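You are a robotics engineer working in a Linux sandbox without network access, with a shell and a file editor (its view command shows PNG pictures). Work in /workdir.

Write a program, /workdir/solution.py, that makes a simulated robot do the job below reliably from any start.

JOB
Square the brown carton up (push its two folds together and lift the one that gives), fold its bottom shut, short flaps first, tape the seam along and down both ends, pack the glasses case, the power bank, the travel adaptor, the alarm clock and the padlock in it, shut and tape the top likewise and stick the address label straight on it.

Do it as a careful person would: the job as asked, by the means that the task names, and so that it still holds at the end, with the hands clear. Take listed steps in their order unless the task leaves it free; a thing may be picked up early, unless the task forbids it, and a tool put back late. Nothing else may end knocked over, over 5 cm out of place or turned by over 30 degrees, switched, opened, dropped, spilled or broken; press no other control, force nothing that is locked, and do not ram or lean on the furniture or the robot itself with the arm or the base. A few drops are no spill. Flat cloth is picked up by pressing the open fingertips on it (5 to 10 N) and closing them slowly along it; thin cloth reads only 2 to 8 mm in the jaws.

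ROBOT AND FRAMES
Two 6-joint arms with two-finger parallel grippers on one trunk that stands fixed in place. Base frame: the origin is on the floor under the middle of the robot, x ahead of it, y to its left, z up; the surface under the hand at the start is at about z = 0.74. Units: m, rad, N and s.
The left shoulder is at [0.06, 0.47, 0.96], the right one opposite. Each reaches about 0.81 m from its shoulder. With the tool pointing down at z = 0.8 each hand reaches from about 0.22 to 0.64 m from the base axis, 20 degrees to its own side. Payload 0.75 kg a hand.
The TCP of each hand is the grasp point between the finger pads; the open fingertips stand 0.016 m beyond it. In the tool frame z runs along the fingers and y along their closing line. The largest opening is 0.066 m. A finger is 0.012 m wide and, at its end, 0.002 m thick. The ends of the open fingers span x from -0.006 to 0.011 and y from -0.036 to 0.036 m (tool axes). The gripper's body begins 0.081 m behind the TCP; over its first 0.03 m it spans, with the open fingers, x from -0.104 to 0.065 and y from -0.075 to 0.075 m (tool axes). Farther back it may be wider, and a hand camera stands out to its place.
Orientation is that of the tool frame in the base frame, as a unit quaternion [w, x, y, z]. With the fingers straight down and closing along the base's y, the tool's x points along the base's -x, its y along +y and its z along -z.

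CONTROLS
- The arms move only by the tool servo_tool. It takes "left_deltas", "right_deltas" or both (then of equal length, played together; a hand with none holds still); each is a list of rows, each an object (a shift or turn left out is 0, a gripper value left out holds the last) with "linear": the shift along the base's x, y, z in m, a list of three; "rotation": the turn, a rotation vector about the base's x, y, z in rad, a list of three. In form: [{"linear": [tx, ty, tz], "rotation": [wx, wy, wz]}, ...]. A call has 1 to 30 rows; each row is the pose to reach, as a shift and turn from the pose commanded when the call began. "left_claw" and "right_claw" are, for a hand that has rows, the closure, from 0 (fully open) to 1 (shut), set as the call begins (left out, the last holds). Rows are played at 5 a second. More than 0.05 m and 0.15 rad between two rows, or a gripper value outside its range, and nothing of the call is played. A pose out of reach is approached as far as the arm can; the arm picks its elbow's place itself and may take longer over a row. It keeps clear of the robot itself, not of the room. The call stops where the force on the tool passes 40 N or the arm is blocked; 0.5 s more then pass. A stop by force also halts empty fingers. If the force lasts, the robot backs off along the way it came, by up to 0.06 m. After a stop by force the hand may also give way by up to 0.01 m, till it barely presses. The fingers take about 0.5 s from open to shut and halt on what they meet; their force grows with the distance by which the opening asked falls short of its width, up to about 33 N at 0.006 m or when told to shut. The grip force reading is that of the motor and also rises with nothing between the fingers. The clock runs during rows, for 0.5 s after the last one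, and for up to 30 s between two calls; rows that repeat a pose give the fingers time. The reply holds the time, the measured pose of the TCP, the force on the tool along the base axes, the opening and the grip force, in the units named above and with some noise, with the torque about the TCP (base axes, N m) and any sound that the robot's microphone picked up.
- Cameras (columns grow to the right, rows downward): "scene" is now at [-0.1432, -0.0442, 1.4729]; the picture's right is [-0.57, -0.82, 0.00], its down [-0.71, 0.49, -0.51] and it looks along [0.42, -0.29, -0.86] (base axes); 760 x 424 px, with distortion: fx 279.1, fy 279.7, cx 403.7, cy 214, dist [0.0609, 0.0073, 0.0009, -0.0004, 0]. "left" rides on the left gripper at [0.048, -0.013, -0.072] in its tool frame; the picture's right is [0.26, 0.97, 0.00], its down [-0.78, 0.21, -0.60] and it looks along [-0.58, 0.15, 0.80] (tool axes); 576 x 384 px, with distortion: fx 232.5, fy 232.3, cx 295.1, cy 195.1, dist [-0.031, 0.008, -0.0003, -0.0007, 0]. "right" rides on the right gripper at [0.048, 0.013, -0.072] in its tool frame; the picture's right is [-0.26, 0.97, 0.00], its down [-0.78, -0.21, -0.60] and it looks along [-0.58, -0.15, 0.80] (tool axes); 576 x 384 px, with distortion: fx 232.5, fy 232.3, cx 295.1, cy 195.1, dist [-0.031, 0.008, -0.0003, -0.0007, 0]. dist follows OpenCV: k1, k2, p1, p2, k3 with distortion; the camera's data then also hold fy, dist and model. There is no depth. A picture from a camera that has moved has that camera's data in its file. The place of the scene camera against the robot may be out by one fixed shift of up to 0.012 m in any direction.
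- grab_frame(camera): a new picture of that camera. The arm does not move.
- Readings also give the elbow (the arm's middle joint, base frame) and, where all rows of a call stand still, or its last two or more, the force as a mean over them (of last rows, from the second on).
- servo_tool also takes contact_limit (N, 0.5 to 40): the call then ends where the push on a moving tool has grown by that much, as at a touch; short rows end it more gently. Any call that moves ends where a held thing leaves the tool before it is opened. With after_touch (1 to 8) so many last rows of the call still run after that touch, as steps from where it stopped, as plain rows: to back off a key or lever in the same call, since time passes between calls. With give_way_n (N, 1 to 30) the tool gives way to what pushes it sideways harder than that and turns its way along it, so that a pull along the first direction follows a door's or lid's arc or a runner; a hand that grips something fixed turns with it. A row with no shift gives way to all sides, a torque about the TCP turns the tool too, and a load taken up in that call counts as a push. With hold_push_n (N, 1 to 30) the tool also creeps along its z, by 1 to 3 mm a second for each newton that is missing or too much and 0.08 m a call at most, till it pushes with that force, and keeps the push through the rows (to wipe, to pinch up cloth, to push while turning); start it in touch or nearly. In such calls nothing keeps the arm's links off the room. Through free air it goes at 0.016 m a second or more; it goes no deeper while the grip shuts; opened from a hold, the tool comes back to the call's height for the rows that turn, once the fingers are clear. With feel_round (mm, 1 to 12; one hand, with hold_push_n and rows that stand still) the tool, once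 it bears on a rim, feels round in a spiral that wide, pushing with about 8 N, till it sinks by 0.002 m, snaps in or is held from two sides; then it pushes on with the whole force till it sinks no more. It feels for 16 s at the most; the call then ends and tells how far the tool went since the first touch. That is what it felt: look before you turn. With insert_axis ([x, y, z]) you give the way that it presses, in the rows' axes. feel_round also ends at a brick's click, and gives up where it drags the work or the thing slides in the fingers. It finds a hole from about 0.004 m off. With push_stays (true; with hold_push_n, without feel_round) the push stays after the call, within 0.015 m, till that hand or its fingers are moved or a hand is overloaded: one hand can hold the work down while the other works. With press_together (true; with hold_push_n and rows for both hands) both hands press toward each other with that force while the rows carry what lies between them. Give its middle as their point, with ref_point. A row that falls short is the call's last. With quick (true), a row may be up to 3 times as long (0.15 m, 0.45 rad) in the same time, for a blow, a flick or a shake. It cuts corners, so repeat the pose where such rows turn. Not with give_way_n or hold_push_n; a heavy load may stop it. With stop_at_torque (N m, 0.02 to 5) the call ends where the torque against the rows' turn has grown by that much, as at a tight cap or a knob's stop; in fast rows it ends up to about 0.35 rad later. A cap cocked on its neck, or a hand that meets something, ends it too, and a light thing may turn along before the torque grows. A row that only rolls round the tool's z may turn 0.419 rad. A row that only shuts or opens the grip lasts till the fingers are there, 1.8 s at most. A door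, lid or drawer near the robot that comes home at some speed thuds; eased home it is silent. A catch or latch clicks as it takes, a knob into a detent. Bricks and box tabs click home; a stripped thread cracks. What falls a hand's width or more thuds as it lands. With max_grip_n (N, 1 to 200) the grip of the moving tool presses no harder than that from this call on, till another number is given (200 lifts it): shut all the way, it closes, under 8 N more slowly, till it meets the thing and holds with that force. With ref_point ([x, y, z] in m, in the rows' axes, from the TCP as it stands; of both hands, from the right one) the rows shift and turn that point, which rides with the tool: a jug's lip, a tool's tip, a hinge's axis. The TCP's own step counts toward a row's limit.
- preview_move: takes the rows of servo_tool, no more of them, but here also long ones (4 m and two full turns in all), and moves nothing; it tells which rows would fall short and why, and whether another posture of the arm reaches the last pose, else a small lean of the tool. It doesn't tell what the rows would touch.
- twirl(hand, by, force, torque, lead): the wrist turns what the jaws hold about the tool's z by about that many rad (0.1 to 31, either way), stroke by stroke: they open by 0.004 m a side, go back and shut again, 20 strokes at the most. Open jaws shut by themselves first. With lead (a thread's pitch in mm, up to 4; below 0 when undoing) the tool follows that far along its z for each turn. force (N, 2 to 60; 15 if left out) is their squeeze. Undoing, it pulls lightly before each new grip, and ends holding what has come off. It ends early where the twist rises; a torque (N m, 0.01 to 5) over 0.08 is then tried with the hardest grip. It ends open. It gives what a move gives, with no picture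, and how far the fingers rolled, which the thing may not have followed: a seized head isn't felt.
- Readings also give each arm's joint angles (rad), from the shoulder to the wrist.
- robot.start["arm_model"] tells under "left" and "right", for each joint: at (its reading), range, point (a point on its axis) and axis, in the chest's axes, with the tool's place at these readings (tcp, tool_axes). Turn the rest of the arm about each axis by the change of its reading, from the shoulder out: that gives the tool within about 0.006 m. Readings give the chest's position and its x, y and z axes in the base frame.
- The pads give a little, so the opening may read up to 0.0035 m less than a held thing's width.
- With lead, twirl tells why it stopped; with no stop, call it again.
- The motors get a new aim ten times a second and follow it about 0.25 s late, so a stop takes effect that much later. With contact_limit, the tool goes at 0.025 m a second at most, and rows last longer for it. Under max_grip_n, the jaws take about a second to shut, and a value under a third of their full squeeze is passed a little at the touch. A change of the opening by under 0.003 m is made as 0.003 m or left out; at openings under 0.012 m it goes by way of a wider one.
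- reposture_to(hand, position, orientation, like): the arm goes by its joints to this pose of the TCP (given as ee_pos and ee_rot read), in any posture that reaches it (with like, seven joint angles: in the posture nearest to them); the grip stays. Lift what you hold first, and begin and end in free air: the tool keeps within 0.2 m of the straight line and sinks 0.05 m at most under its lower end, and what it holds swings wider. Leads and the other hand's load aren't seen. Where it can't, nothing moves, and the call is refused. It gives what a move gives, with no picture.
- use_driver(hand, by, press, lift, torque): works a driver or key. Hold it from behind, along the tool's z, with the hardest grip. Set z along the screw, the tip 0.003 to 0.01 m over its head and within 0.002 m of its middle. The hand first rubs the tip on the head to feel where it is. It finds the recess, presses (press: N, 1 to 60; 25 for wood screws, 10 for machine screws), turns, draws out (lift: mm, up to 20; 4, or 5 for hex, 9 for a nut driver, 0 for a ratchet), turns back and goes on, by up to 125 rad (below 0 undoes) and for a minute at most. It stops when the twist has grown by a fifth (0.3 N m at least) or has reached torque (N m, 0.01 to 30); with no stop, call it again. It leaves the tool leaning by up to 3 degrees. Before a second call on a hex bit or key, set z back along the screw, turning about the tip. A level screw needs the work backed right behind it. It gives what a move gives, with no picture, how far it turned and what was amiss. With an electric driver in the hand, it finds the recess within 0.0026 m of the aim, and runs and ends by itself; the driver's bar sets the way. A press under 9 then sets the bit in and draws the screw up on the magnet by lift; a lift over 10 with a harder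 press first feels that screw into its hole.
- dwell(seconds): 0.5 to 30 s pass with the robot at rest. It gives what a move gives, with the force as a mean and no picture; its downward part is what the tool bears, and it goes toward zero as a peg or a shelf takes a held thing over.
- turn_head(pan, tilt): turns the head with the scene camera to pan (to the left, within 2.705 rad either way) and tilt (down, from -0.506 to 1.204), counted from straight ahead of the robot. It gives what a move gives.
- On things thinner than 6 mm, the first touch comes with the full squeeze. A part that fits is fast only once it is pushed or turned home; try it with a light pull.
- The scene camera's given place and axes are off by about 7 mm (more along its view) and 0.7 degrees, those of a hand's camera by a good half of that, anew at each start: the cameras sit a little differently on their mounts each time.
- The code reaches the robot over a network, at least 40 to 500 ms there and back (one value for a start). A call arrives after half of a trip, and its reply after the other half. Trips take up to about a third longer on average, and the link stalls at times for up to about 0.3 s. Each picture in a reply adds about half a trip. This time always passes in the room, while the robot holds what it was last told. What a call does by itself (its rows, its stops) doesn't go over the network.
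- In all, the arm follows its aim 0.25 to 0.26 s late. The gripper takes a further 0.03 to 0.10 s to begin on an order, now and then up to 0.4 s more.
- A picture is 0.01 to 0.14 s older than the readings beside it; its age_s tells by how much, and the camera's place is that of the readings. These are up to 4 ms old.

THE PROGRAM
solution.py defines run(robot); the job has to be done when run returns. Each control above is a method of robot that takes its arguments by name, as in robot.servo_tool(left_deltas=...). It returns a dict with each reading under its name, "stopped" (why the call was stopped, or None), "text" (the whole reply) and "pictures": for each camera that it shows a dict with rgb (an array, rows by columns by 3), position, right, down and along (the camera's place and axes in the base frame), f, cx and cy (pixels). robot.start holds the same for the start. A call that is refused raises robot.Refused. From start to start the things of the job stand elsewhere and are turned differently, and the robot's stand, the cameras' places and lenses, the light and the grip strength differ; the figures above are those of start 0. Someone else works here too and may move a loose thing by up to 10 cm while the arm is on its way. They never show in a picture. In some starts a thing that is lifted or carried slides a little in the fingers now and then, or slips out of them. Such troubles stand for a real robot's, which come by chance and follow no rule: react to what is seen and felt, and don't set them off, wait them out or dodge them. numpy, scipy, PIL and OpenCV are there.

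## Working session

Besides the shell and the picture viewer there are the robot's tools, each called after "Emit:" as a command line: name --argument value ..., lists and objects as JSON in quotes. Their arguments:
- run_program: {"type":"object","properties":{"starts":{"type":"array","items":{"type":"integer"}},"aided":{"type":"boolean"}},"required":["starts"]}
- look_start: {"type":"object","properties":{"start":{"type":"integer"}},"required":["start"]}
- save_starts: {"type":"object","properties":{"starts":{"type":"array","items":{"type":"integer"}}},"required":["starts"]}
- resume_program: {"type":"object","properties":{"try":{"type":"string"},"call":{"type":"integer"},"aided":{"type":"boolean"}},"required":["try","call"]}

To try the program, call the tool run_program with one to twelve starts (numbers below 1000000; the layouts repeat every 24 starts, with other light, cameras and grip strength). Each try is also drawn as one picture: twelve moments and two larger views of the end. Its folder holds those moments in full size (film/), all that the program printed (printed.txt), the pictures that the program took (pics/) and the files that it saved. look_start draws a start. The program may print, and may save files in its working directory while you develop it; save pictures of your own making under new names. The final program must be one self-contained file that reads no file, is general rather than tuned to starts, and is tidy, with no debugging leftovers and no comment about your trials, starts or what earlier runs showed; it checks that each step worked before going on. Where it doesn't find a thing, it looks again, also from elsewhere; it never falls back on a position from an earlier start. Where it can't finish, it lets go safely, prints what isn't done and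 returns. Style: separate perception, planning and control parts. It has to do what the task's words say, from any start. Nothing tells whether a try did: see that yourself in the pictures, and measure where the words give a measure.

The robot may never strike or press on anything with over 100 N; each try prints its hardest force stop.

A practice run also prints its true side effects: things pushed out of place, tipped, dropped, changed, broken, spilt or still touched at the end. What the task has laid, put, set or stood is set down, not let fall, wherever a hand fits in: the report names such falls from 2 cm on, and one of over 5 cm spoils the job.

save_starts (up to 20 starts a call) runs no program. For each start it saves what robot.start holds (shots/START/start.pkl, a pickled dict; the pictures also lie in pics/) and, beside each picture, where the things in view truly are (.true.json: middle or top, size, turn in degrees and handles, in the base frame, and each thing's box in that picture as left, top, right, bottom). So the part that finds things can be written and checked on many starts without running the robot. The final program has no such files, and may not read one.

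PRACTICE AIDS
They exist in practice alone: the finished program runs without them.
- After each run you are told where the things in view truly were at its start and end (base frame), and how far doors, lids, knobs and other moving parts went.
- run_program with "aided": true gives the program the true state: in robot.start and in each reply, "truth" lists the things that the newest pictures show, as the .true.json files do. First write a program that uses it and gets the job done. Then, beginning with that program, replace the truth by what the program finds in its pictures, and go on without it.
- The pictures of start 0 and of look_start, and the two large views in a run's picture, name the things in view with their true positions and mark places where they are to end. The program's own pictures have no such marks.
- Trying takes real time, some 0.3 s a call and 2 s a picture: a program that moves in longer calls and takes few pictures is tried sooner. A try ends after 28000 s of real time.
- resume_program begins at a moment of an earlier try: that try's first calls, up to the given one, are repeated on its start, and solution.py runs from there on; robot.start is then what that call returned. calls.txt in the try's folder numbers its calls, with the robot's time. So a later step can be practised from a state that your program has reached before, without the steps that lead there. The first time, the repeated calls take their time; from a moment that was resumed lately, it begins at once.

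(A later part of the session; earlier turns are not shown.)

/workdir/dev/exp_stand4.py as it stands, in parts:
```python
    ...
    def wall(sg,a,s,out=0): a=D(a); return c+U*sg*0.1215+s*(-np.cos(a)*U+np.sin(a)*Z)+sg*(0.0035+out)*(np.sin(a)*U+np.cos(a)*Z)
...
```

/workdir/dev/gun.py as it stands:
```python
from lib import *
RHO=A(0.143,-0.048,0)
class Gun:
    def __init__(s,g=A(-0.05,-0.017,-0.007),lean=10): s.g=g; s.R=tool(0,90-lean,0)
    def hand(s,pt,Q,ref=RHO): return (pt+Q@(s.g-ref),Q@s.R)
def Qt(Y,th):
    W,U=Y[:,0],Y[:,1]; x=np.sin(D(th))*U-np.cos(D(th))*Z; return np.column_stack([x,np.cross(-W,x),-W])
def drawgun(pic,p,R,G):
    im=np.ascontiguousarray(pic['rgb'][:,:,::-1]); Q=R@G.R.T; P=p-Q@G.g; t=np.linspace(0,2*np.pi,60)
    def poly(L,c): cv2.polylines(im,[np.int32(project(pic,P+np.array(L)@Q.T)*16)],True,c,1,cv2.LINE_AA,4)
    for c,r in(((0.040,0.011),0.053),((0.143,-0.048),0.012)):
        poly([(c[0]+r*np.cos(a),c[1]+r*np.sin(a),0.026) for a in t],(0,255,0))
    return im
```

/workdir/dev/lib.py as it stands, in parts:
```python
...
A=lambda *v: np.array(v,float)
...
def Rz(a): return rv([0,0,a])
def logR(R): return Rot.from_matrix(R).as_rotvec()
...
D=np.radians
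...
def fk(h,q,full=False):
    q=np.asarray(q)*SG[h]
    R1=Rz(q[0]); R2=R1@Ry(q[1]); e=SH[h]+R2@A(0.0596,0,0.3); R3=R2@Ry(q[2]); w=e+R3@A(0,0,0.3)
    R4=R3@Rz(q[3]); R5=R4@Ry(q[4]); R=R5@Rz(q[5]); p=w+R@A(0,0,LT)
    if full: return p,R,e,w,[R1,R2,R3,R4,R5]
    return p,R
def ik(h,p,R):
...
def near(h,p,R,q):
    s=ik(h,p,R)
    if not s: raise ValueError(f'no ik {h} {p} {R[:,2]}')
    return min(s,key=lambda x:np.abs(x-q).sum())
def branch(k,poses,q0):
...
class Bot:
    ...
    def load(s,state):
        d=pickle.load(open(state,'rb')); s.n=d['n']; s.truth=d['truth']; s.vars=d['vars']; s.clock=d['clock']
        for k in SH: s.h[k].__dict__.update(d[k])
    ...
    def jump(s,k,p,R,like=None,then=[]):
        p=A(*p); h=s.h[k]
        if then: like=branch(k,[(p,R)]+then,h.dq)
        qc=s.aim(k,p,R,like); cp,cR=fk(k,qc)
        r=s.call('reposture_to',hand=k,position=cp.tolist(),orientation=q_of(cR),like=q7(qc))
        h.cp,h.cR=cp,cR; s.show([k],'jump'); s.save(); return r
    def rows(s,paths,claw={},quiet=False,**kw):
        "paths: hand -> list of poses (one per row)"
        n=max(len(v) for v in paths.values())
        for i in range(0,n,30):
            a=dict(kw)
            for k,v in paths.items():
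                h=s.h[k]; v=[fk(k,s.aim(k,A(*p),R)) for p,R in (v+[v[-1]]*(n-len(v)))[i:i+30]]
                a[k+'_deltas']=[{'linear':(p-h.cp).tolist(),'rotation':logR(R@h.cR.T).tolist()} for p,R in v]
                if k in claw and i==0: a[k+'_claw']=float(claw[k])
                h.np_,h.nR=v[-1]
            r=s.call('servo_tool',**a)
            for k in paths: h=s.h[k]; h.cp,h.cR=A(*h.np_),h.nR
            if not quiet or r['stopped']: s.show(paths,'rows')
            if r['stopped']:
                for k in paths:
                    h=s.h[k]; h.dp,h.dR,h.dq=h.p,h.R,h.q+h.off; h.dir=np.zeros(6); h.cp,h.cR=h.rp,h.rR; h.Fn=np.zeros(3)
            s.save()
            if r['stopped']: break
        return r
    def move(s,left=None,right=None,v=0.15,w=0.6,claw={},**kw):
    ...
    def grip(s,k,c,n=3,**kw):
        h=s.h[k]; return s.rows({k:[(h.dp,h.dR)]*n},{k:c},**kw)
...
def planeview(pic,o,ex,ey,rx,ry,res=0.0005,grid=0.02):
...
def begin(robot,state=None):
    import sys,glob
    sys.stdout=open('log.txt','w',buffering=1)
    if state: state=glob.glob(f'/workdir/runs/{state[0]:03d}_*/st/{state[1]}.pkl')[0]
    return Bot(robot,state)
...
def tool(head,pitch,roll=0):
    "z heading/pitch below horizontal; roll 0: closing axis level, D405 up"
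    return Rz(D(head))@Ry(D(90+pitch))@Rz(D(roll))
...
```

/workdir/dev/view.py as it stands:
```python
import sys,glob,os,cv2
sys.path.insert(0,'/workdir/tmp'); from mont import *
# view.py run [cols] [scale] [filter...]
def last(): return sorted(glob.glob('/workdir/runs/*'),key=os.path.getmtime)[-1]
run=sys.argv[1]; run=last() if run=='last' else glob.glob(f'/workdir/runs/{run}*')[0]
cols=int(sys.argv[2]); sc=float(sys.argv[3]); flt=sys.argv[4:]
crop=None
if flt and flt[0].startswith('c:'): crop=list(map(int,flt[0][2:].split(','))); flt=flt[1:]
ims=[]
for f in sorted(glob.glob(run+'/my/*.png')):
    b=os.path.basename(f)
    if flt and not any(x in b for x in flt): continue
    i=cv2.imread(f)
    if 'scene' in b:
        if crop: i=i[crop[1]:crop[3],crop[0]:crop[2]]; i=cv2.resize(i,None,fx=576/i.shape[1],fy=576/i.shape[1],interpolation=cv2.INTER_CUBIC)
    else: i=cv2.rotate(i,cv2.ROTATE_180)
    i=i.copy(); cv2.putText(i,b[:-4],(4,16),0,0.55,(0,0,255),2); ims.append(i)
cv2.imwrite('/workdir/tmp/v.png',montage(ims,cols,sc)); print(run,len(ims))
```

View /workdir/tmp/v.png

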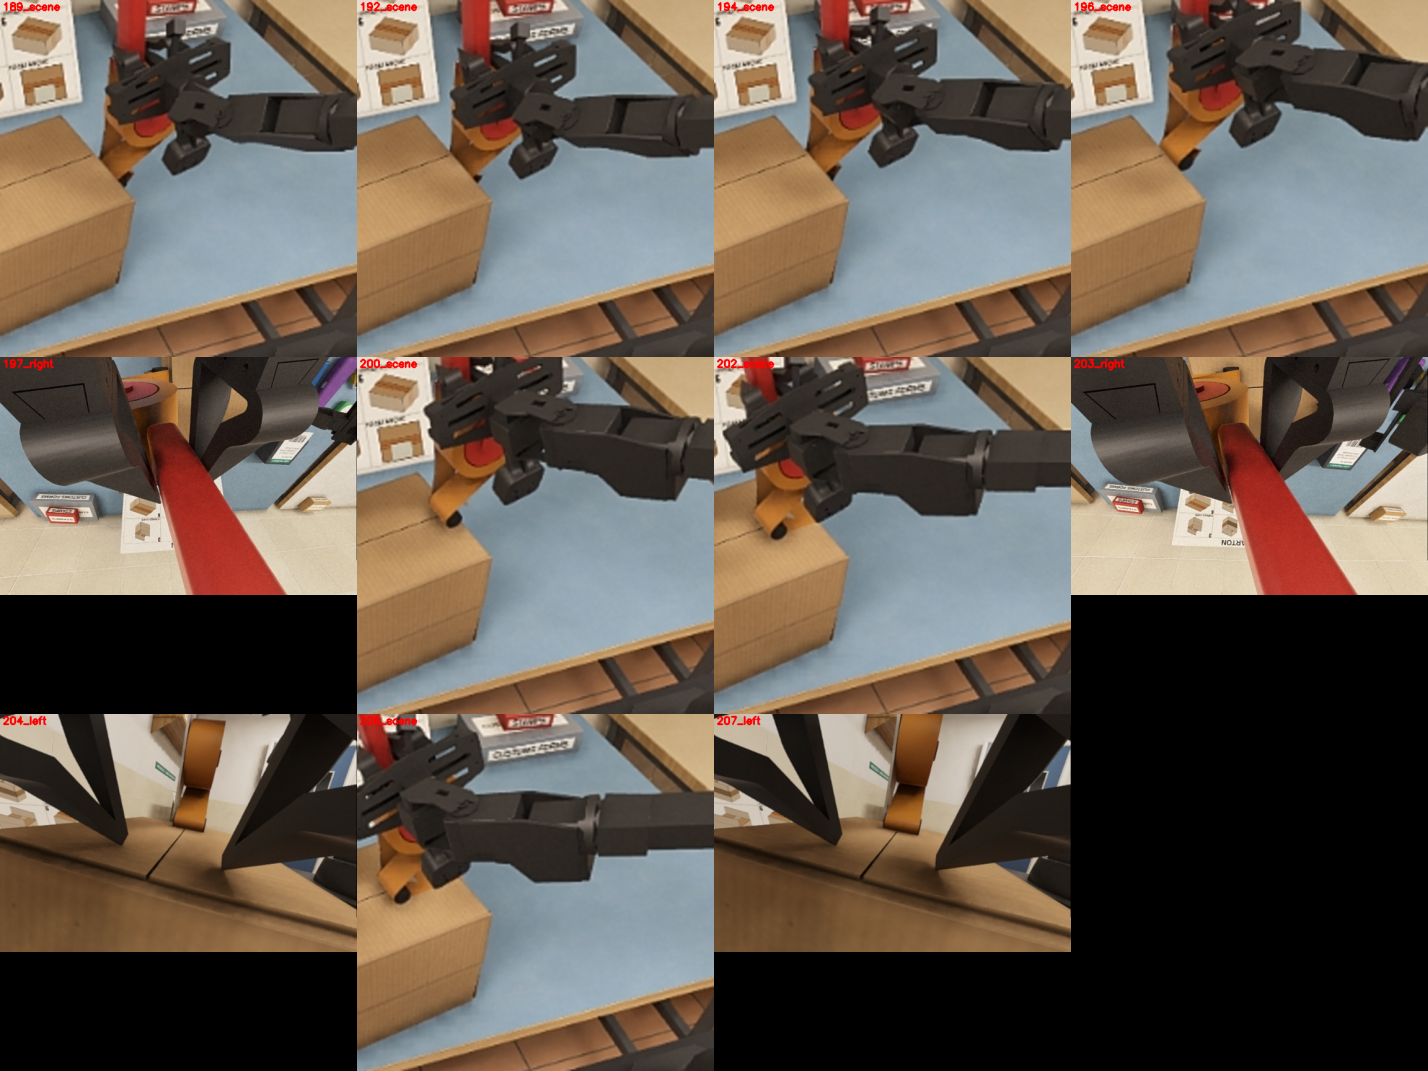

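```bash
cd /workdir; ls runs/049_start14/film | head -20; python3 - <<'E'
import cv2
a=cv2.imread('runs/049_start14/my/206_scene.png')[150:230,390:500]; a=cv2.resize(a,None,fx=6,fy=6,interpolation=cv2.INTER_CUBIC)
b=cv2.rotate(cv2.imread('runs/049_start14/my/207_left.png'),cv2.ROTATE_180)[100:260,220:440]; b=cv2.resize(b,None,fx=3,fy=3,interpolation=cv2.INTER_CUBIC)
cv2.imwrite('tmp/v.png',cv2.hconcat([a,b]))
E
```

```text
00_279s.png
01_294s.png
02_297s.png
03_299s.png
04_303s.png
05_305s.png
06_305s.png
07_308s.png
08_313s.png
09_317s.png
10_320s.png
11_321s.png
```

View /workdir/tmp/v.png

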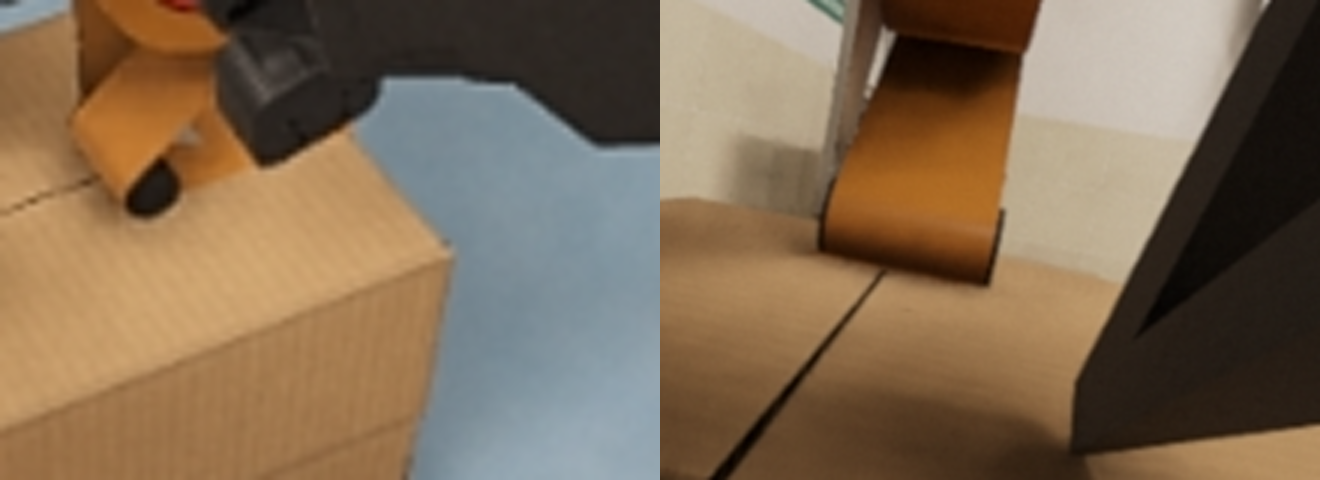

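View /workdir/runs/049_start14/film.png

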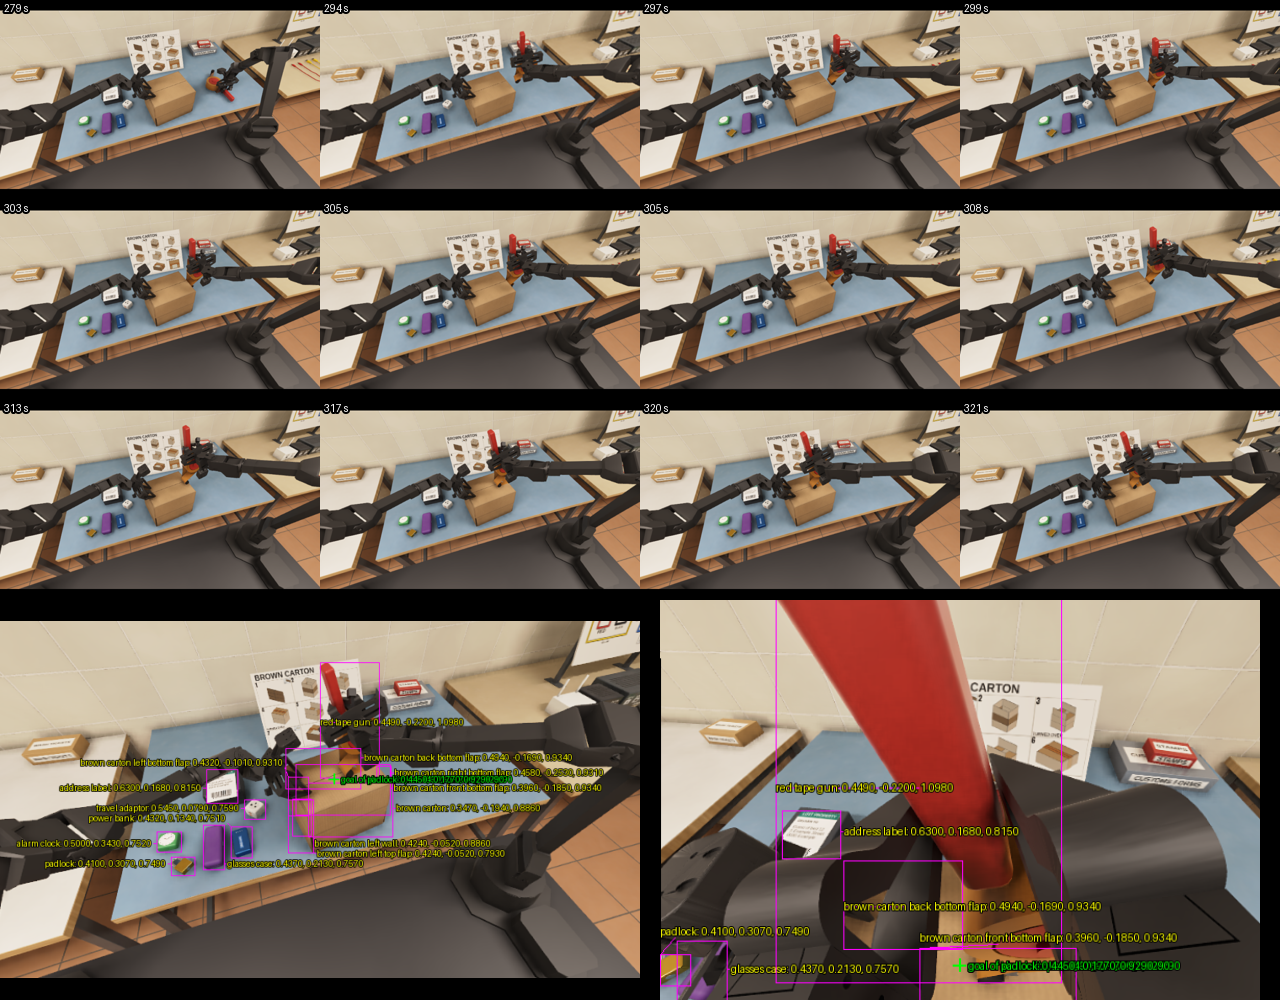

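```bash
cd /workdir
cat > solution.py <<'E'
import sys; sys.path.insert(0,'/workdir/dev')
from steps import *
def run(robot):
    b=begin(robot,(48,187)); HL,HR=b.h['left'],b.h['right']
    G=Gun(lean=10)
    c=A(0.445,-0.1767,0.9363); Y=Rz(D(10)); W,U=Y[:,0],Y[:,1]
    def T(u,z,th): return G.hand(c+U*u+Z*z+W*0.006,Qt(Y,th))
    HR.Fat=G.R.T@(RHO-G.g)
    b.move(right=T(-0.155,-0.07,-5),v=0.05); b.see('scene','gun')
    for F,z in ((3.5,-0.07),(4.5,-0.055),(5.5,-0.04),(6.5,-0.025)):
        HR.F=U*F; b.move(right=T(-0.1405,z,-5),v=0.02); b.grip('right',1,3); b.move(right=T(-0.1405,z+0.015,-5),v=0.02); b.see('scene','gun')
    b.move(right=T(-0.1405,0.0,-8),v=0.02)
    HR.F=(U-Z)*3.5; b.move(right=T(-0.137,0.0085,-8),v=0.02)
    HR.F=U*1-Z*5; b.move(right=[T(-0.1285,0.012,-8),T(-0.11,0.012,-10)],v=0.02); b.see('scene','gun')
    b.move(right=T(0.03,0.012,-15),v=0.04); b.see('scene','gun'); b.pic('left')
    HL.F=Z*0; b.move(left=[(HL.dp+Z*0.02+U*0.02,None),(HL.dp+Z*0.02+U*0.15,None)],v=0.08); b.see('scene','gun'); b.pic('left')
    b.jump('left',A(0.5,0.33,0.92),tool(-100,5,0)); b.pic('left')
    b.move(right=T(0.115,0.012,-40),v=0.04); b.see('scene','gun'); b.pic('left')
E
BOX="dict(centre=[0.347,-0.194,0.886],yaw=-80)" dev/dry
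```

```text
dry ok
```

Emit:
resume_program --try "048_start14" --call 187 --aided true

```text
start 14: the program ran to its end; ended at 343 s after 33 calls; force stops 0; side effects: post gun is still touched; picture: runs/050_start14/film.png
truly, at the start (base frame, m): brown carton middle [0.497, -0.145, 0.742], turned -90.0 degrees; glasses case middle [0.437, 0.213, 0.757], turned -2.0 degrees; brown carton inside top [0.455, -0.145, 0.841], turned -90.0 degrees; power bank middle [0.427, 0.128, 0.751], turned 3.0 degrees; travel adaptor middle [0.559, 0.03, 0.759], turned -88.0 degrees; alarm clock middle [0.487, 0.043, 0.752], turned -95.0 degrees; padlock middle [0.41, 0.307, 0.749], turned -45.0 degrees; address label middle [0.63, 0.168, 0.815], turned -90.0 degrees; brown carton left bottom flap middle [0.403, -0.117, 0.749], turned to 0.0 degrees (shut 90.0, open 0.0); brown carton front bottom flap middle [0.399, -0.145, 0.742], turned to 0.0 degrees (shut 90.0, open 0.0); label feeder middle [0.648, 0.168, 0.777], turned -90.0 degrees; brown carton left wall middle [0.497, -0.117, 0.749], turned to 2.0 degrees (shut 90.0, open 0.0); brown carton back bottom flap middle [0.399, -0.34, 0.752], turned to 0.0 degrees (shut 90.0, open 0.0); brown carton right bottom flap middle [0.403, -0.368, 0.745], turned to -0.0 degrees (shut 90.0, open 0.0)
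truly, at the end (base frame, m): brown carton middle [0.346, -0.176, 0.886], turned -78.0 degrees; glasses case middle [0.437, 0.213, 0.757], turned -2.0 degrees; brown carton inside top [0.443, -0.155, 0.929], turned -78.0 degrees; power bank middle [0.432, 0.134, 0.751], turned 4.0 degrees; travel adaptor middle [0.545, 0.079, 0.759], turned -137.0 degrees; alarm clock middle [0.5, 0.343, 0.752], turned -95.0 degrees; padlock middle [0.41, 0.307, 0.749], turned -45.0 degrees; address label middle [0.63, 0.168, 0.815], turned -90.0 degrees; red tape gun middle [0.418, -0.014, 1.089], turned -81.0 degrees; brown carton left bottom flap middle [0.427, -0.079, 0.931], turned to 90.0 degrees (shut 90.0, open 0.0); brown carton left wall middle [0.416, -0.031, 0.886], turned to 89.9 degrees (shut 90.0, open 0.0); label feeder middle [0.648, 0.168, 0.777], turned -90.0 degrees; brown carton back bottom flap middle [0.492, -0.144, 0.934], turned to 90.2 degrees (shut 90.0, open 0.0); brown carton front bottom flap middle [0.395, -0.166, 0.934], turned to 90.2 degrees (shut 90.0, open 0.0); brown carton back wall middle [0.54, -0.134, 0.886], turned to 90.1 degrees (shut 90.0, open 0.0); brown carton right bottom flap middle [0.46, -0.23, 0.931], turned to 90.0 degrees (shut 90.0, open 0.0)
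truly, parts that move: brown carton left bottom flap turns from 90 (shut) to 0 (open) degrees: 0 at the start, 0 to 90 on the way, 90 at the end; brown carton front bottom flap turns from 90 (shut) to 0 (open) degrees: 0 at the start, 0 to 90.2 on the way, 90.2 at the end; brown carton left wall turns from 90 (shut) to 0 (open) degrees: 2 at the start, 2 to 89.9 on the way, 89.9 at the end; brown carton back bottom flap turns from 90 (shut) to 0 (open) degrees: 0 at the start, 0 to 90.3 on the way, 90.2 at the end; brown carton right bottom flap turns from 90 (shut) to 0 (open) degrees: -0 at the start, -0 to 90 on the way, 90 at the end; brown carton back wall turns from 90 (shut) to 0 (open) degrees: 90.1 at the start, 90.1 to 90.1 on the way, 90.1 at the end; brown carton left top flap turns from 90 (shut) to 0 (open) degrees: -0 at the start, -0 to -0 on the way, -0 at the end
```

```bash
cd /workdir; dev/log 50 | cut -c1-220 | sed 's/back=90.1 backB=90.2 frontB=90.2 left=89.9 leftB=90 rightB=90//'; python3 dev/view.py last 4 0.62 c:390,80,590,280 21 22
```

```text
/workdir/runs/050_start14/
[188 t=299.2] r p=[0.487 -0.341 1.058] err=[-0.1 -0.2 -2.8] rerr=[0.3 0.2 -0.] f=[0.1 1. 1.6] op=0.0217 g=20.9
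 T  | carton [0.347, -0.194, 0.886] yaw -80.0 tilt 90; gun [0.481, -0.368, 1.009] yaw -82.0 tilt 90
[190 t=301.3] r p=[0.483 -0.325 1.06] err=[-1.3 2. -1.4] rerr=[-0.1 0.3 0.3] f=[-6.4 -6.5 -2.9] op=0.0217 g=21.3
[191 t=302.7] r p=[0.484 -0.325 1.06] err=[-1.1 2.1 -1.1] rerr=[-0.1 0.2 0.3] f=[-6.2 -6. -3.3] op=0.0217 g=21.3
[192 t=304.4] r p=[0.484 -0.324 1.074] err=[-0.4 2.7 -2.3] rerr=[-0.1 0.3 0.3] f=[3.3 1.3 -11.1] op=0.0217 g=20.8
 T  | carton [0.347, -0.194, 0.886] yaw -80.0 tilt 90; gun [0.479, -0.351, 1.025] yaw -84.0 tilt 90
[194 t=306.0] r p=[0.484 -0.323 1.075] err=[-0.9 3.4 -1.3] rerr=[-0.3 0.3 0.5] f=[2.6 1.1 -10.9] op=0.0217 g=21.1
[195 t=307.4] r p=[0.484 -0.323 1.075] err=[-0.8 3.5 -0.8] rerr=[-0.3 0.2 0.5] f=[4.5 -0.7 -8.4] op=0.0217 g=20.8
[196 t=309.0] r p=[0.483 -0.322 1.087] err=[-1.2 4.3 -3.8] rerr=[-0.3 0.3 0.8] f=[3.2 0.6 -11.9] op=0.0217 g=21.1
 T  | carton [0.347, -0.194, 0.886] yaw -80.0 tilt 90; gun [0.478, -0.35, 1.039] yaw -83.0 tilt 90
[198 t=310.5] r p=[0.484 -0.322 1.088] err=[-1. 4.5 -3.2] rerr=[-0.3 0.4 0.6] f=[2.1 -2.3 -10.6] op=0.0217 g=20.9
[199 t=311.9] r p=[0.484 -0.322 1.089] err=[-1.1 4.6 -2.5] rerr=[-0.3 0.2 0.6] f=[2.9 -2. -10.2] op=0.0217 g=20.9
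[200 t=313.6] r p=[0.483 -0.322 1.102] err=[-1.3 5.1 -4.3] rerr=[-0.2 0.4 0.7] f=[3.2 0.7 -10.5] op=0.0217 g=20.4
 T  | carton [0.347, -0.194, 0.886] yaw -80.0 tilt 90; gun [0.478, -0.349, 1.054] yaw -83.0 tilt 90
[202 t=315.1] r p=[0.483 -0.321 1.103] err=[-1.3 6.1 -3.4] rerr=[-0.4 0.5 1.] f=[0.4 0.4 -10.] op=0.0217 g=21.2
[203 t=316.5] r p=[0.483 -0.32 1.103] err=[-1.3 6.2 -2.8] rerr=[-0.5 0.4 1.1] f=[1.9 1.5 -8.5] op=0.0217 g=20.5
[204 t=318.1] r p=[0.483 -0.32 1.116] err=[-1.4 6.8 -4.9] rerr=[-0.2 0.3 1.1] f=[2.8 -0.1 -11.4] op=0.022 g=21.9
 T  | carton [0.347, -0.194, 0.886] yaw -80.0 tilt 90; gun [0.478, -0.348, 1.068] yaw -79.0 tilt 90
[206 t=320.2] r p=[0.481 -0.31 1.127] err=[-1.5 6.1 -4.3] rerr=[0.1 0.8 0.9] f=[4. -2.2 -8.5] op=0.022 g=21.0
[207 t=321.7] r p=[0.482 -0.309 1.134] err=[0.1 3.9 -6.] rerr=[0.7 0.8 0.4] f=[2.6 0. -8.2] op=0.022 g=20.9
[208 t=324.3] r p=[0.48 -0.287 1.139] err=[3.2 -6.9 -4.9] rerr=[-2.3 0.3 -0.3] f=[-4.7 -7.4 -3.3] op=0.022 g=21.1
 T  | carton [0.347, -0.194, 0.886] yaw -80.0 tilt 90; gun [0.475, -0.32, 1.094] yaw -80.0 tilt 90
[210 t=329.6] r p=[0.449 -0.124 1.142] err=[-0.1 1.5 -0.9] rerr=[0.4 0.4 0.1] f=[-3.4 -8. -1.4] op=0.0217 g=21.2
 >> heard: rip, rip, rip, rip
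 T back=90.1 backB=90.3 frontB=90.2 left=89.9 leftB=90 rightB=90 | carton [0.347, -0.194, 0.886] yaw -80.0 tilt 90; gun [0.444, -0.16, 1.098] yaw -82.0 tilt 90
[213 t=333.4] l p=[0.404 0.067 0.973] err=[0.8 -1.7 -0.2] rerr=[-0. -0.2 0.2] f=[9.3 -9.1 -1.6] op=0.066 g=0.0
 >> heard: rip
 T  | carton [0.345, -0.176, 0.886] yaw -78.0 tilt 90; gun [0.443, -0.155, 1.098] yaw -84.0 tilt 89
[216 t=336.6] jump l p=[0.5 0.331 0.922] err=[0. 0.8 1.7] rerr=[0.2 -0.2 0.2] f=[-10.8 -2. 2.7] op=0.066 g=0.0
[218 t=342.1] r p=[0.42 0.039 1.115] err=[-0.7 1. -1.4] rerr=[-0. 0.2 0.4] f=[-4.2 -14.1 -2.7] op=0.0217 g=20.6
 >> heard: rip, rip, rip
 T  | carton [0.346, -0.176, 0.886] yaw -78.0 tilt 90; gun [0.418, -0.014, 1.089] yaw -81.0 tilt 90
/workdir/runs/050_start14 7
```

View /workdir/tmp/v.png

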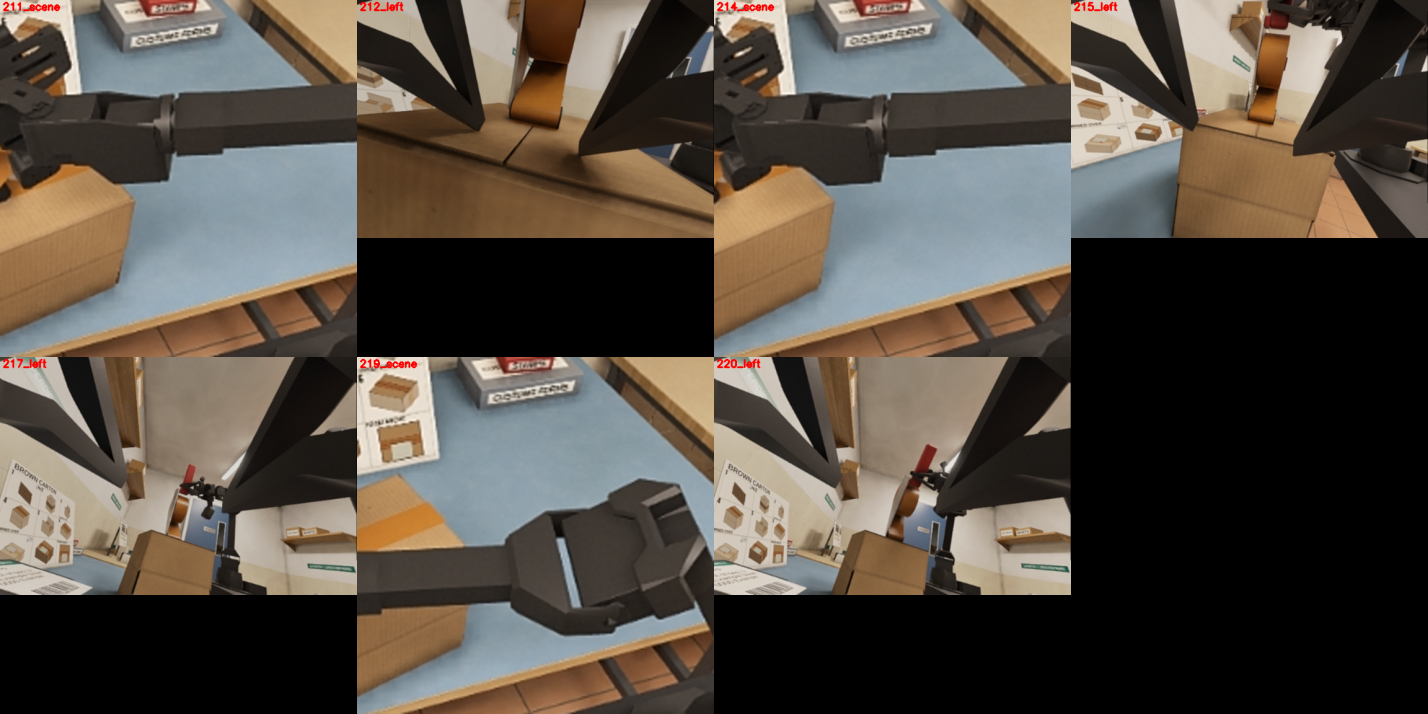

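```bash
cd /workdir; cat > solution.py <<'E'
import sys; sys.path.insert(0,'/workdir/dev')
from steps import *
def run(robot):
    b=begin(robot,(48,187)); HL,HR=b.h['left'],b.h['right']
    G=Gun(lean=10)
    c=A(0.445,-0.1767,0.9363); Y=Rz(D(10)); W,U=Y[:,0],Y[:,1]
    b.move(right=G.hand(c-U*0.2+Z*0.04,Qt(Y,-20)),v=0.08)
    b.jump('right',*G.hand(c-U*0.12+Z*0.04,Qt(Rz(D(80)),0)))
    b.move(right=G.hand(c-U*0.04+Z*0.025,Qt(Rz(D(95)),0)),v=0.08)
    b.pic('left'); b.see('scene','gun')
    b.move(right=G.hand(c-U*0.04+Z*0.025+W*0.02,Qt(Rz(D(95)),65)),v=0.08)
    b.pic('left'); b.see('scene','gun')
E
BOX="dict(centre=[0.347,-0.194,0.886],yaw=-80)" dev/dry
```

```text
Traceback (most recent call last):
  File "/workdir/dev/dry", line 28, in <module>
    runpy.run_path('/workdir/solution.py')['run'](R()); sys.stderr.write('dry ok\n')
    ~~~~~~~~~~~~~~~~~~~~~~~~~~~~~~~~~~~~~~~~~~~~~^^^^^
  File "/workdir/solution.py", line 11, in run
    b.move(right=G.hand(c-U*0.04+Z*0.025+W*0.02,Qt(Rz(D(95)),65)),v=0.08)
    ~~~~~~^^^^^^^^^^^^^^^^^^^^^^^^^^^^^^^^^^^^^^^^^^^^^^^^^^^^^^^^^^^^^^^
  File "/workdir/dev/lib.py", line 167, in move
    return s.rows(paths,claw,**kw)
           ~~~~~~^^^^^^^^^^^^^^^^^
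  File "/workdir/dev/lib.py", line 136, in rows
    h=s.h[k]; v=[fk(k,s.aim(k,A(*p),R)) for p,R in (v+[v[-1]]*(n-len(v)))[i:i+30]]
                      ~~~~~^^^^^^^^^^^
  File "/workdir/dev/dry", line 23, in aim
    q0=s.h[k].dq; r=oa(s,k,p,R_,q)
                    ~~^^^^^^^^^^^^
  File "/workdir/dev/lib.py", line 115, in aim
    h=s.h[k]; q=near(k,p,R,h.dq) if q is None else q
                ~~~~^^^^^^^^^^^^
  File "/workdir/dev/lib.py", line 61, in near
    if not s: raise ValueError(f'no ik {h} {p} {R[:,2]}')
              ^^^^^^^^^^^^^^^^^^^^^^^^^^^^^^^^^^^^^^^^^^^
ValueError: no ik right [ 0.6114 -0.1938  1.052 ] [-0.2137  0.9699 -0.1169]
```

```bash
cd /workdir; sed -i 's/Z\*0.025+W\*0.02,Qt(Rz(D(95)),65)/Z*0.05+W*0.05,Qt(Rz(D(95)),-60)/' solution.py; BOX="dict(centre=[0.347,-0.194,0.886],yaw=-80)" dev/dry
```

```text
joint jump call 192 right [ 0.2  -0.1   2.12 -1.56 -1.3  -2.94] [ 0.23 -0.16  2.19  1.56  1.31  0.04]
dry ok
```

```bash
cd /workdir; sed -i 's/Z\*0.05+W\*0.05,Qt(Rz(D(95)),-60)/Z*0.03,Qt(Rz(D(60)),0)/' solution.py; BOX="dict(centre=[0.347,-0.194,0.886],yaw=-80)" dev/dry
```

```text
dry ok
```

Emit:
resume_program --try "048_start14" --call 187 --aided true

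```text
start 14: the program crashed; ended at 300 s after 2 calls; force stops 0; side effects: post carton back bottom is still touched; post carton front bottom is still touched; post gun is still touched; picture: runs/051_start14/film.png
truly, at the start (base frame, m): brown carton middle [0.497, -0.145, 0.742], turned -90.0 degrees; glasses case middle [0.437, 0.213, 0.757], turned -2.0 degrees; brown carton inside top [0.455, -0.145, 0.841], turned -90.0 degrees; power bank middle [0.427, 0.128, 0.751], turned 3.0 degrees; travel adaptor middle [0.559, 0.03, 0.759], turned -88.0 degrees; alarm clock middle [0.487, 0.043, 0.752], turned -95.0 degrees; padlock middle [0.41, 0.307, 0.749], turned -45.0 degrees; address label middle [0.63, 0.168, 0.815], turned -90.0 degrees; brown carton left bottom flap middle [0.403, -0.117, 0.749], turned to 0.0 degrees (shut 90.0, open 0.0); brown carton front bottom flap middle [0.399, -0.145, 0.742], turned to 0.0 degrees (shut 90.0, open 0.0); label feeder middle [0.648, 0.168, 0.777], turned -90.0 degrees; brown carton left wall middle [0.497, -0.117, 0.749], turned to 2.0 degrees (shut 90.0, open 0.0); brown carton back bottom flap middle [0.399, -0.34, 0.752], turned to 0.0 degrees (shut 90.0, open 0.0); brown carton right bottom flap middle [0.403, -0.368, 0.745], turned to -0.0 degrees (shut 90.0, open 0.0)
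truly, at the end (base frame, m): brown carton middle [0.347, -0.194, 0.886], turned -80.0 degrees; glasses case middle [0.437, 0.213, 0.757], turned -2.0 degrees; brown carton inside top [0.445, -0.177, 0.929], turned -80.0 degrees; power bank middle [0.432, 0.134, 0.751], turned 4.0 degrees; travel adaptor middle [0.545, 0.079, 0.759], turned -137.0 degrees; alarm clock middle [0.5, 0.343, 0.752], turned -95.0 degrees; padlock middle [0.41, 0.307, 0.749], turned -45.0 degrees; address label middle [0.63, 0.168, 0.815], turned -90.0 degrees; brown carton left bottom flap middle [0.432, -0.101, 0.931], turned to 90.0 degrees (shut 90.0, open 0.0); brown carton left wall middle [0.424, -0.052, 0.886], turned to 89.9 degrees (shut 90.0, open 0.0); red tape gun middle [0.477, -0.375, 1.123], turned -81.0 degrees; brown carton front bottom flap middle [0.396, -0.185, 0.934], turned to 90.2 degrees (shut 90.0, open 0.0); brown carton back bottom flap middle [0.494, -0.169, 0.934], turned to 90.2 degrees (shut 90.0, open 0.0); brown carton back wall middle [0.543, -0.161, 0.886], turned to 90.1 degrees (shut 90.0, open 0.0); brown carton left top flap middle [0.424, -0.052, 0.793], turned to -0.0 degrees (shut 90.0, open 0.0); brown carton right bottom flap middle [0.458, -0.253, 0.931], turned to 90.0 degrees (shut 90.0, open 0.0)
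truly, parts that move: brown carton left bottom flap turns from 90 (shut) to 0 (open) degrees: 0 at the start, 0 to 90 on the way, 90 at the end; brown carton front bottom flap turns from 90 (shut) to 0 (open) degrees: 0 at the start, 0 to 90.2 on the way, 90.2 at the end; brown carton left wall turns from 90 (shut) to 0 (open) degrees: 2 at the start, 2 to 89.9 on the way, 89.9 at the end; brown carton back bottom flap turns from 90 (shut) to 0 (open) degrees: 0 at the start, 0 to 90.2 on the way, 90.2 at the end; brown carton right bottom flap turns from 90 (shut) to 0 (open) degrees: -0 at the start, -0 to 90 on the way, 90 at the end; brown carton back wall turns from 90 (shut) to 0 (open) degrees: 90.1 at the start, 90.1 to 90.1 on the way, 90.1 at the end; brown carton left top flap turns from 90 (shut) to 0 (open) degrees: -0 at the start, -0 to -0 on the way, -0 at the end
Traceback (most recent call last):
  File "solution.py", line 8, in run
    b.jump('right',*G.hand(c-U*0.12+Z*0.04,Qt(Rz(D(80)),0)))
    ~~~~~~^^^^^^^^^^^^^^^^^^^^^^^^^^^^^^^^^^^^^^^^^^^^^^^^^^
  File "/workdir/dev/lib.py", line 128, in jump
    r=s.call('reposture_to',hand=k,position=cp.tolist(),orientation=q_of(cR),like=q7(qc))
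  File "/workdir/dev/lib.py", line 105, in call
    try: r=getattr(s.r,name)(**kw)
           ~~~~~~~~~~~~~~~~~^^^^^^
Refused: it found no way there; nothing moved
```

```bash
cd /workdir; tail -3 runs/051_start14/calls.txt | cut -c1-600; tail -2 runs/047_start14/calls.txt | cut -c1-600; python3 - <<'E'
import sys; sys.path.insert(0,'dev')
from gun import *
c=A(0.445,-0.1767,0.9363); Y=Rz(D(10)); W,U=Y[:,0],Y[:,1]
for f,tg in (('runs/051_start14/st/188.pkl',Gun(lean=10).hand(c-U*0.12+Z*0.04,Qt(Rz(D(80)),0))),('runs/047_start14/st/181.pkl',Gun(lean=5).hand(c-U*0.24+Z*0.04,Qt(Y,-35)))):
    h=pickle.load(open(f,'rb'))['right']; q0=h['q']; print(np.degrees(q0).round(0))
    for q in ik('right',*tg):
        P=np.array([fk('right',q0+t*(q-q0))[0] for t in np.linspace(0,1,21)]); L=P[0]+np.linspace(0,1,21)[:,None]*(P[-1]-P[0])
        print('  ',np.degrees(q).round(0),np.linalg.norm(P-L,axis=1).max().round(3),(P[:,2].min()-min(P[0,2],P[-1,2])).round(3))
E
```

```text
186 296.6 s grab_frame
187 297.1 s grab_frame
188 299.2 s servo_tool
180 286.4 s grab_frame
181 286.9 s grab_frame
[  28.  -19.  122. -101.   20.  -99.]
   [-2.  9. 89. 81. 81. 83.] 0.162 -0.141
   [ -2.   9.  89. -99. -81. -97.] 0.057 -0.008
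[-35.  32.  71.  35. 107. -38.]
   [  28.  -17.  126. -124.   25.  -87.] 0.159 -0.026
   [ 28. -17. 126.  56. -25.  93.] 0.123 0.0
```

```bash
cd /workdir; python3 - <<'E'
s=open('dev/lib.py').read()
s=s.replace('''    def rows(s,paths''','''    def glide(s,k,p,R,like=None,then=[],v=0.15,w=0.6):
        h=s.h[k]; q=branch(k,[(p,R)]+then,h.dq) if then else near(k,p,R,h.dq if like is None else like); q0=h.dq
        P=[fk(k,q0+t*(q-q0)) for t in np.linspace(0,1,41)]
        T=max(max(np.linalg.norm(a[0]-c[0])/v,np.linalg.norm(logR(a[1]@c[1].T))/w) for a,c in zip(P,P[1:]))*40
        n=int(np.ceil(max(T,np.abs(q-q0).max()/0.8)/0.2))
        r=s.rows({k:[fk(k,q0+t*(q-q0)) for t in np.linspace(0,1,n+1)[1:]]}); print('   glide dq',np.degrees(h.q+h.off-q).round(1)); return r
    def rows(s,paths''')
open('dev/lib.py','w').write(s)
s=open('solution.py').read()
s=s.replace("b=begin(robot,(48,187))","b=begin(robot,(51,188))").replace("    b.move(right=G.hand(c-U*0.2+Z*0.04,Qt(Y,-20)),v=0.08)\n","").replace("b.jump(","b.glide(")
open('solution.py','w').write(s)
E
BOX="dict(centre=[0.347,-0.194,0.886],yaw=-80)" dev/dry
```

```text
dry ok
```

Emit:
resume_program --try "051_start14" --call 188 --aided true

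```text
start 14: the program ran to its end; ended at 309 s after 7 calls; force stops 0; side effects: post carton back bottom is still touched; post carton front bottom is still touched; post gun is still touched; picture: runs/052_start14/film.png
truly, at the start (base frame, m): brown carton middle [0.497, -0.145, 0.742], turned -90.0 degrees; glasses case middle [0.437, 0.213, 0.757], turned -2.0 degrees; brown carton inside top [0.455, -0.145, 0.841], turned -90.0 degrees; power bank middle [0.427, 0.128, 0.751], turned 3.0 degrees; travel adaptor middle [0.559, 0.03, 0.759], turned -88.0 degrees; alarm clock middle [0.487, 0.043, 0.752], turned -95.0 degrees; padlock middle [0.41, 0.307, 0.749], turned -45.0 degrees; address label middle [0.63, 0.168, 0.815], turned -90.0 degrees; brown carton left bottom flap middle [0.403, -0.117, 0.749], turned to 0.0 degrees (shut 90.0, open 0.0); brown carton front bottom flap middle [0.399, -0.145, 0.742], turned to 0.0 degrees (shut 90.0, open 0.0); label feeder middle [0.648, 0.168, 0.777], turned -90.0 degrees; brown carton left wall middle [0.497, -0.117, 0.749], turned to 2.0 degrees (shut 90.0, open 0.0); brown carton back bottom flap middle [0.399, -0.34, 0.752], turned to 0.0 degrees (shut 90.0, open 0.0); brown carton right bottom flap middle [0.403, -0.368, 0.745], turned to -0.0 degrees (shut 90.0, open 0.0)
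truly, at the end (base frame, m): brown carton middle [0.347, -0.194, 0.886], turned -80.0 degrees; glasses case middle [0.437, 0.213, 0.757], turned -2.0 degrees; brown carton inside top [0.445, -0.177, 0.929], turned -80.0 degrees; power bank middle [0.432, 0.134, 0.751], turned 4.0 degrees; travel adaptor middle [0.545, 0.079, 0.759], turned -137.0 degrees; alarm clock middle [0.5, 0.343, 0.752], turned -95.0 degrees; padlock middle [0.41, 0.307, 0.749], turned -45.0 degrees; address label middle [0.63, 0.168, 0.815], turned -90.0 degrees; brown carton left bottom flap middle [0.432, -0.101, 0.931], turned to 90.0 degrees (shut 90.0, open 0.0); brown carton left wall middle [0.424, -0.052, 0.886], turned to 89.9 degrees (shut 90.0, open 0.0); red tape gun middle [0.492, -0.248, 1.104], turned -136.0 degrees; brown carton front bottom flap middle [0.396, -0.185, 0.934], turned to 90.2 degrees (shut 90.0, open 0.0); brown carton back bottom flap middle [0.494, -0.169, 0.934], turned to 90.2 degrees (shut 90.0, open 0.0); brown carton back wall middle [0.543, -0.16, 0.886], turned to 90.1 degrees (shut 90.0, open 0.0); brown carton left top flap middle [0.424, -0.052, 0.793], turned to -0.0 degrees (shut 90.0, open 0.0); brown carton right bottom flap middle [0.458, -0.253, 0.931], turned to 90.0 degrees (shut 90.0, open 0.0)
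truly, parts that move: brown carton left bottom flap turns from 90 (shut) to 0 (open) degrees: 0 at the start, 0 to 90 on the way, 90 at the end; brown carton front bottom flap turns from 90 (shut) to 0 (open) degrees: 0 at the start, 0 to 90.2 on the way, 90.2 at the end; brown carton left wall turns from 90 (shut) to 0 (open) degrees: 2 at the start, 2 to 89.9 on the way, 89.9 at the end; brown carton back bottom flap turns from 90 (shut) to 0 (open) degrees: 0 at the start, 0 to 90.2 on the way, 90.2 at the end; brown carton right bottom flap turns from 90 (shut) to 0 (open) degrees: -0 at the start, -0 to 90 on the way, 90 at the end; brown carton back wall turns from 90 (shut) to 0 (open) degrees: 90.1 at the start, 90.1 to 90.1 on the way, 90.1 at the end; brown carton left top flap turns from 90 (shut) to 0 (open) degrees: -0 at the start, -0 to -0 on the way, -0 at the end
```

```bash
cd /workdir; dev/log 50 | cut -c1-220 | sed 's/back=90.1 backB=90.2 frontB=90.2 left=89.9 leftB=90 rightB=90//'; python3 - <<'E'
import sys,glob; sys.path.insert(0,'dev')
from gun import *
G=Gun(lean=10); ims=[]
for f in sorted(glob.glob('runs/052*/my/*left.pkl')):
    d=pickle.load(open(f,'rb')); h=d['hands']['right']; Q=h['R']@G.R.T; P=h['p']-Q@G.g
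    im=planeview(d['pic'],P+Q[:,2]*-0.028,Q[:,0],Q[:,1],(-0.08,0.2),(-0.1,0.1),0.0004,0.02)
    ims.append(im)
cv2.imwrite('tmp/v.png',cv2.hconcat(ims))
E
```

```text
/workdir/runs/052_start14/
[189 t=302.4] r p=[0.498 -0.294 1.169] err=[-0. -0.9 -0.2] rerr=[0.1 0.5 -0.3] f=[-10. 1.3 -6.8] op=0.0217 g=20.9
 glide dq [-0.2 -0.1 0.2 0. 0.1 0.3]
[190 t=304.5] r p=[0.481 -0.206 1.154] err=[-1.6 0. -0.1] rerr=[0.1 0.2 -0.2] f=[-11.4 -1.5 -6.2] op=0.0217 g=21.3
 T  | carton [0.347, -0.194, 0.886] yaw -80.0 tilt 90; gun [0.498, -0.218, 1.103] yaw -25.0 tilt 90
[193 t=307.5] r p=[0.483 -0.227 1.155] err=[0.6 -1.1 -4.1] rerr=[-0. 0.9 0.1] f=[12.8 2.5 -2.8] op=0.0217 g=21.5
 T  | carton [0.347, -0.194, 0.886] yaw -80.0 tilt 90; gun [0.492, -0.248, 1.104] yaw -136.0 tilt 89
```

View /workdir/tmp/v.png

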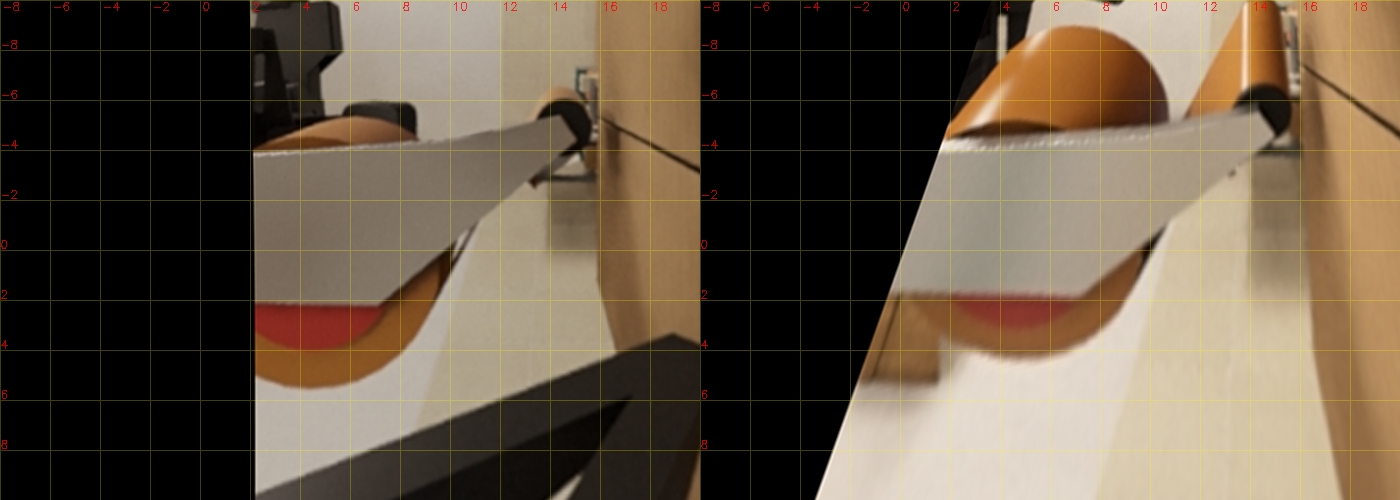

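```bash
cd /workdir
cat > solution.py <<'E'
import sys; sys.path.insert(0,'/workdir/dev')
from steps import *
def run(robot):
    b=begin(robot,(50,220)); HL,HR=b.h['left'],b.h['right']
    G=Gun(lean=10)
    c=A(0.443,-0.155,0.9363); Y=Rz(D(12)); W,U=Y[:,0],Y[:,1]
    def T(u,z,th): return G.hand(c+U*u+Z*z+W*0.006,Qt(Y,th))
    def look(): b.see('scene','gun'); b.pic('left')
    b.move(right=T(0.1285,0.012,-40),v=0.04); look()
    HR.F=-Z*3; b.move(right=[T(0.137,0.0085,-42),T(0.1405,0,-45)],v=0.03); look()
    HR.F=-Z*1.5-U*1; b.move(right=T(0.1385,-0.02,-48),v=0.03); look()
    b.move(right=T(0.1365,-0.05,-50),v=0.03); look()
    for th in (-40,-30,-20,-10):
        b.move(right=T(0.1365+0.0004*(th+45),-0.055,th),v=0.04); look()
    HR.F=Z*0; b.move(right=T(0.18,-0.03,-10),v=0.04); look()
E
BOX="dict(centre=[0.347,-0.194,0.886],yaw=-80)" dev/dry
```

```text
dry ok
```

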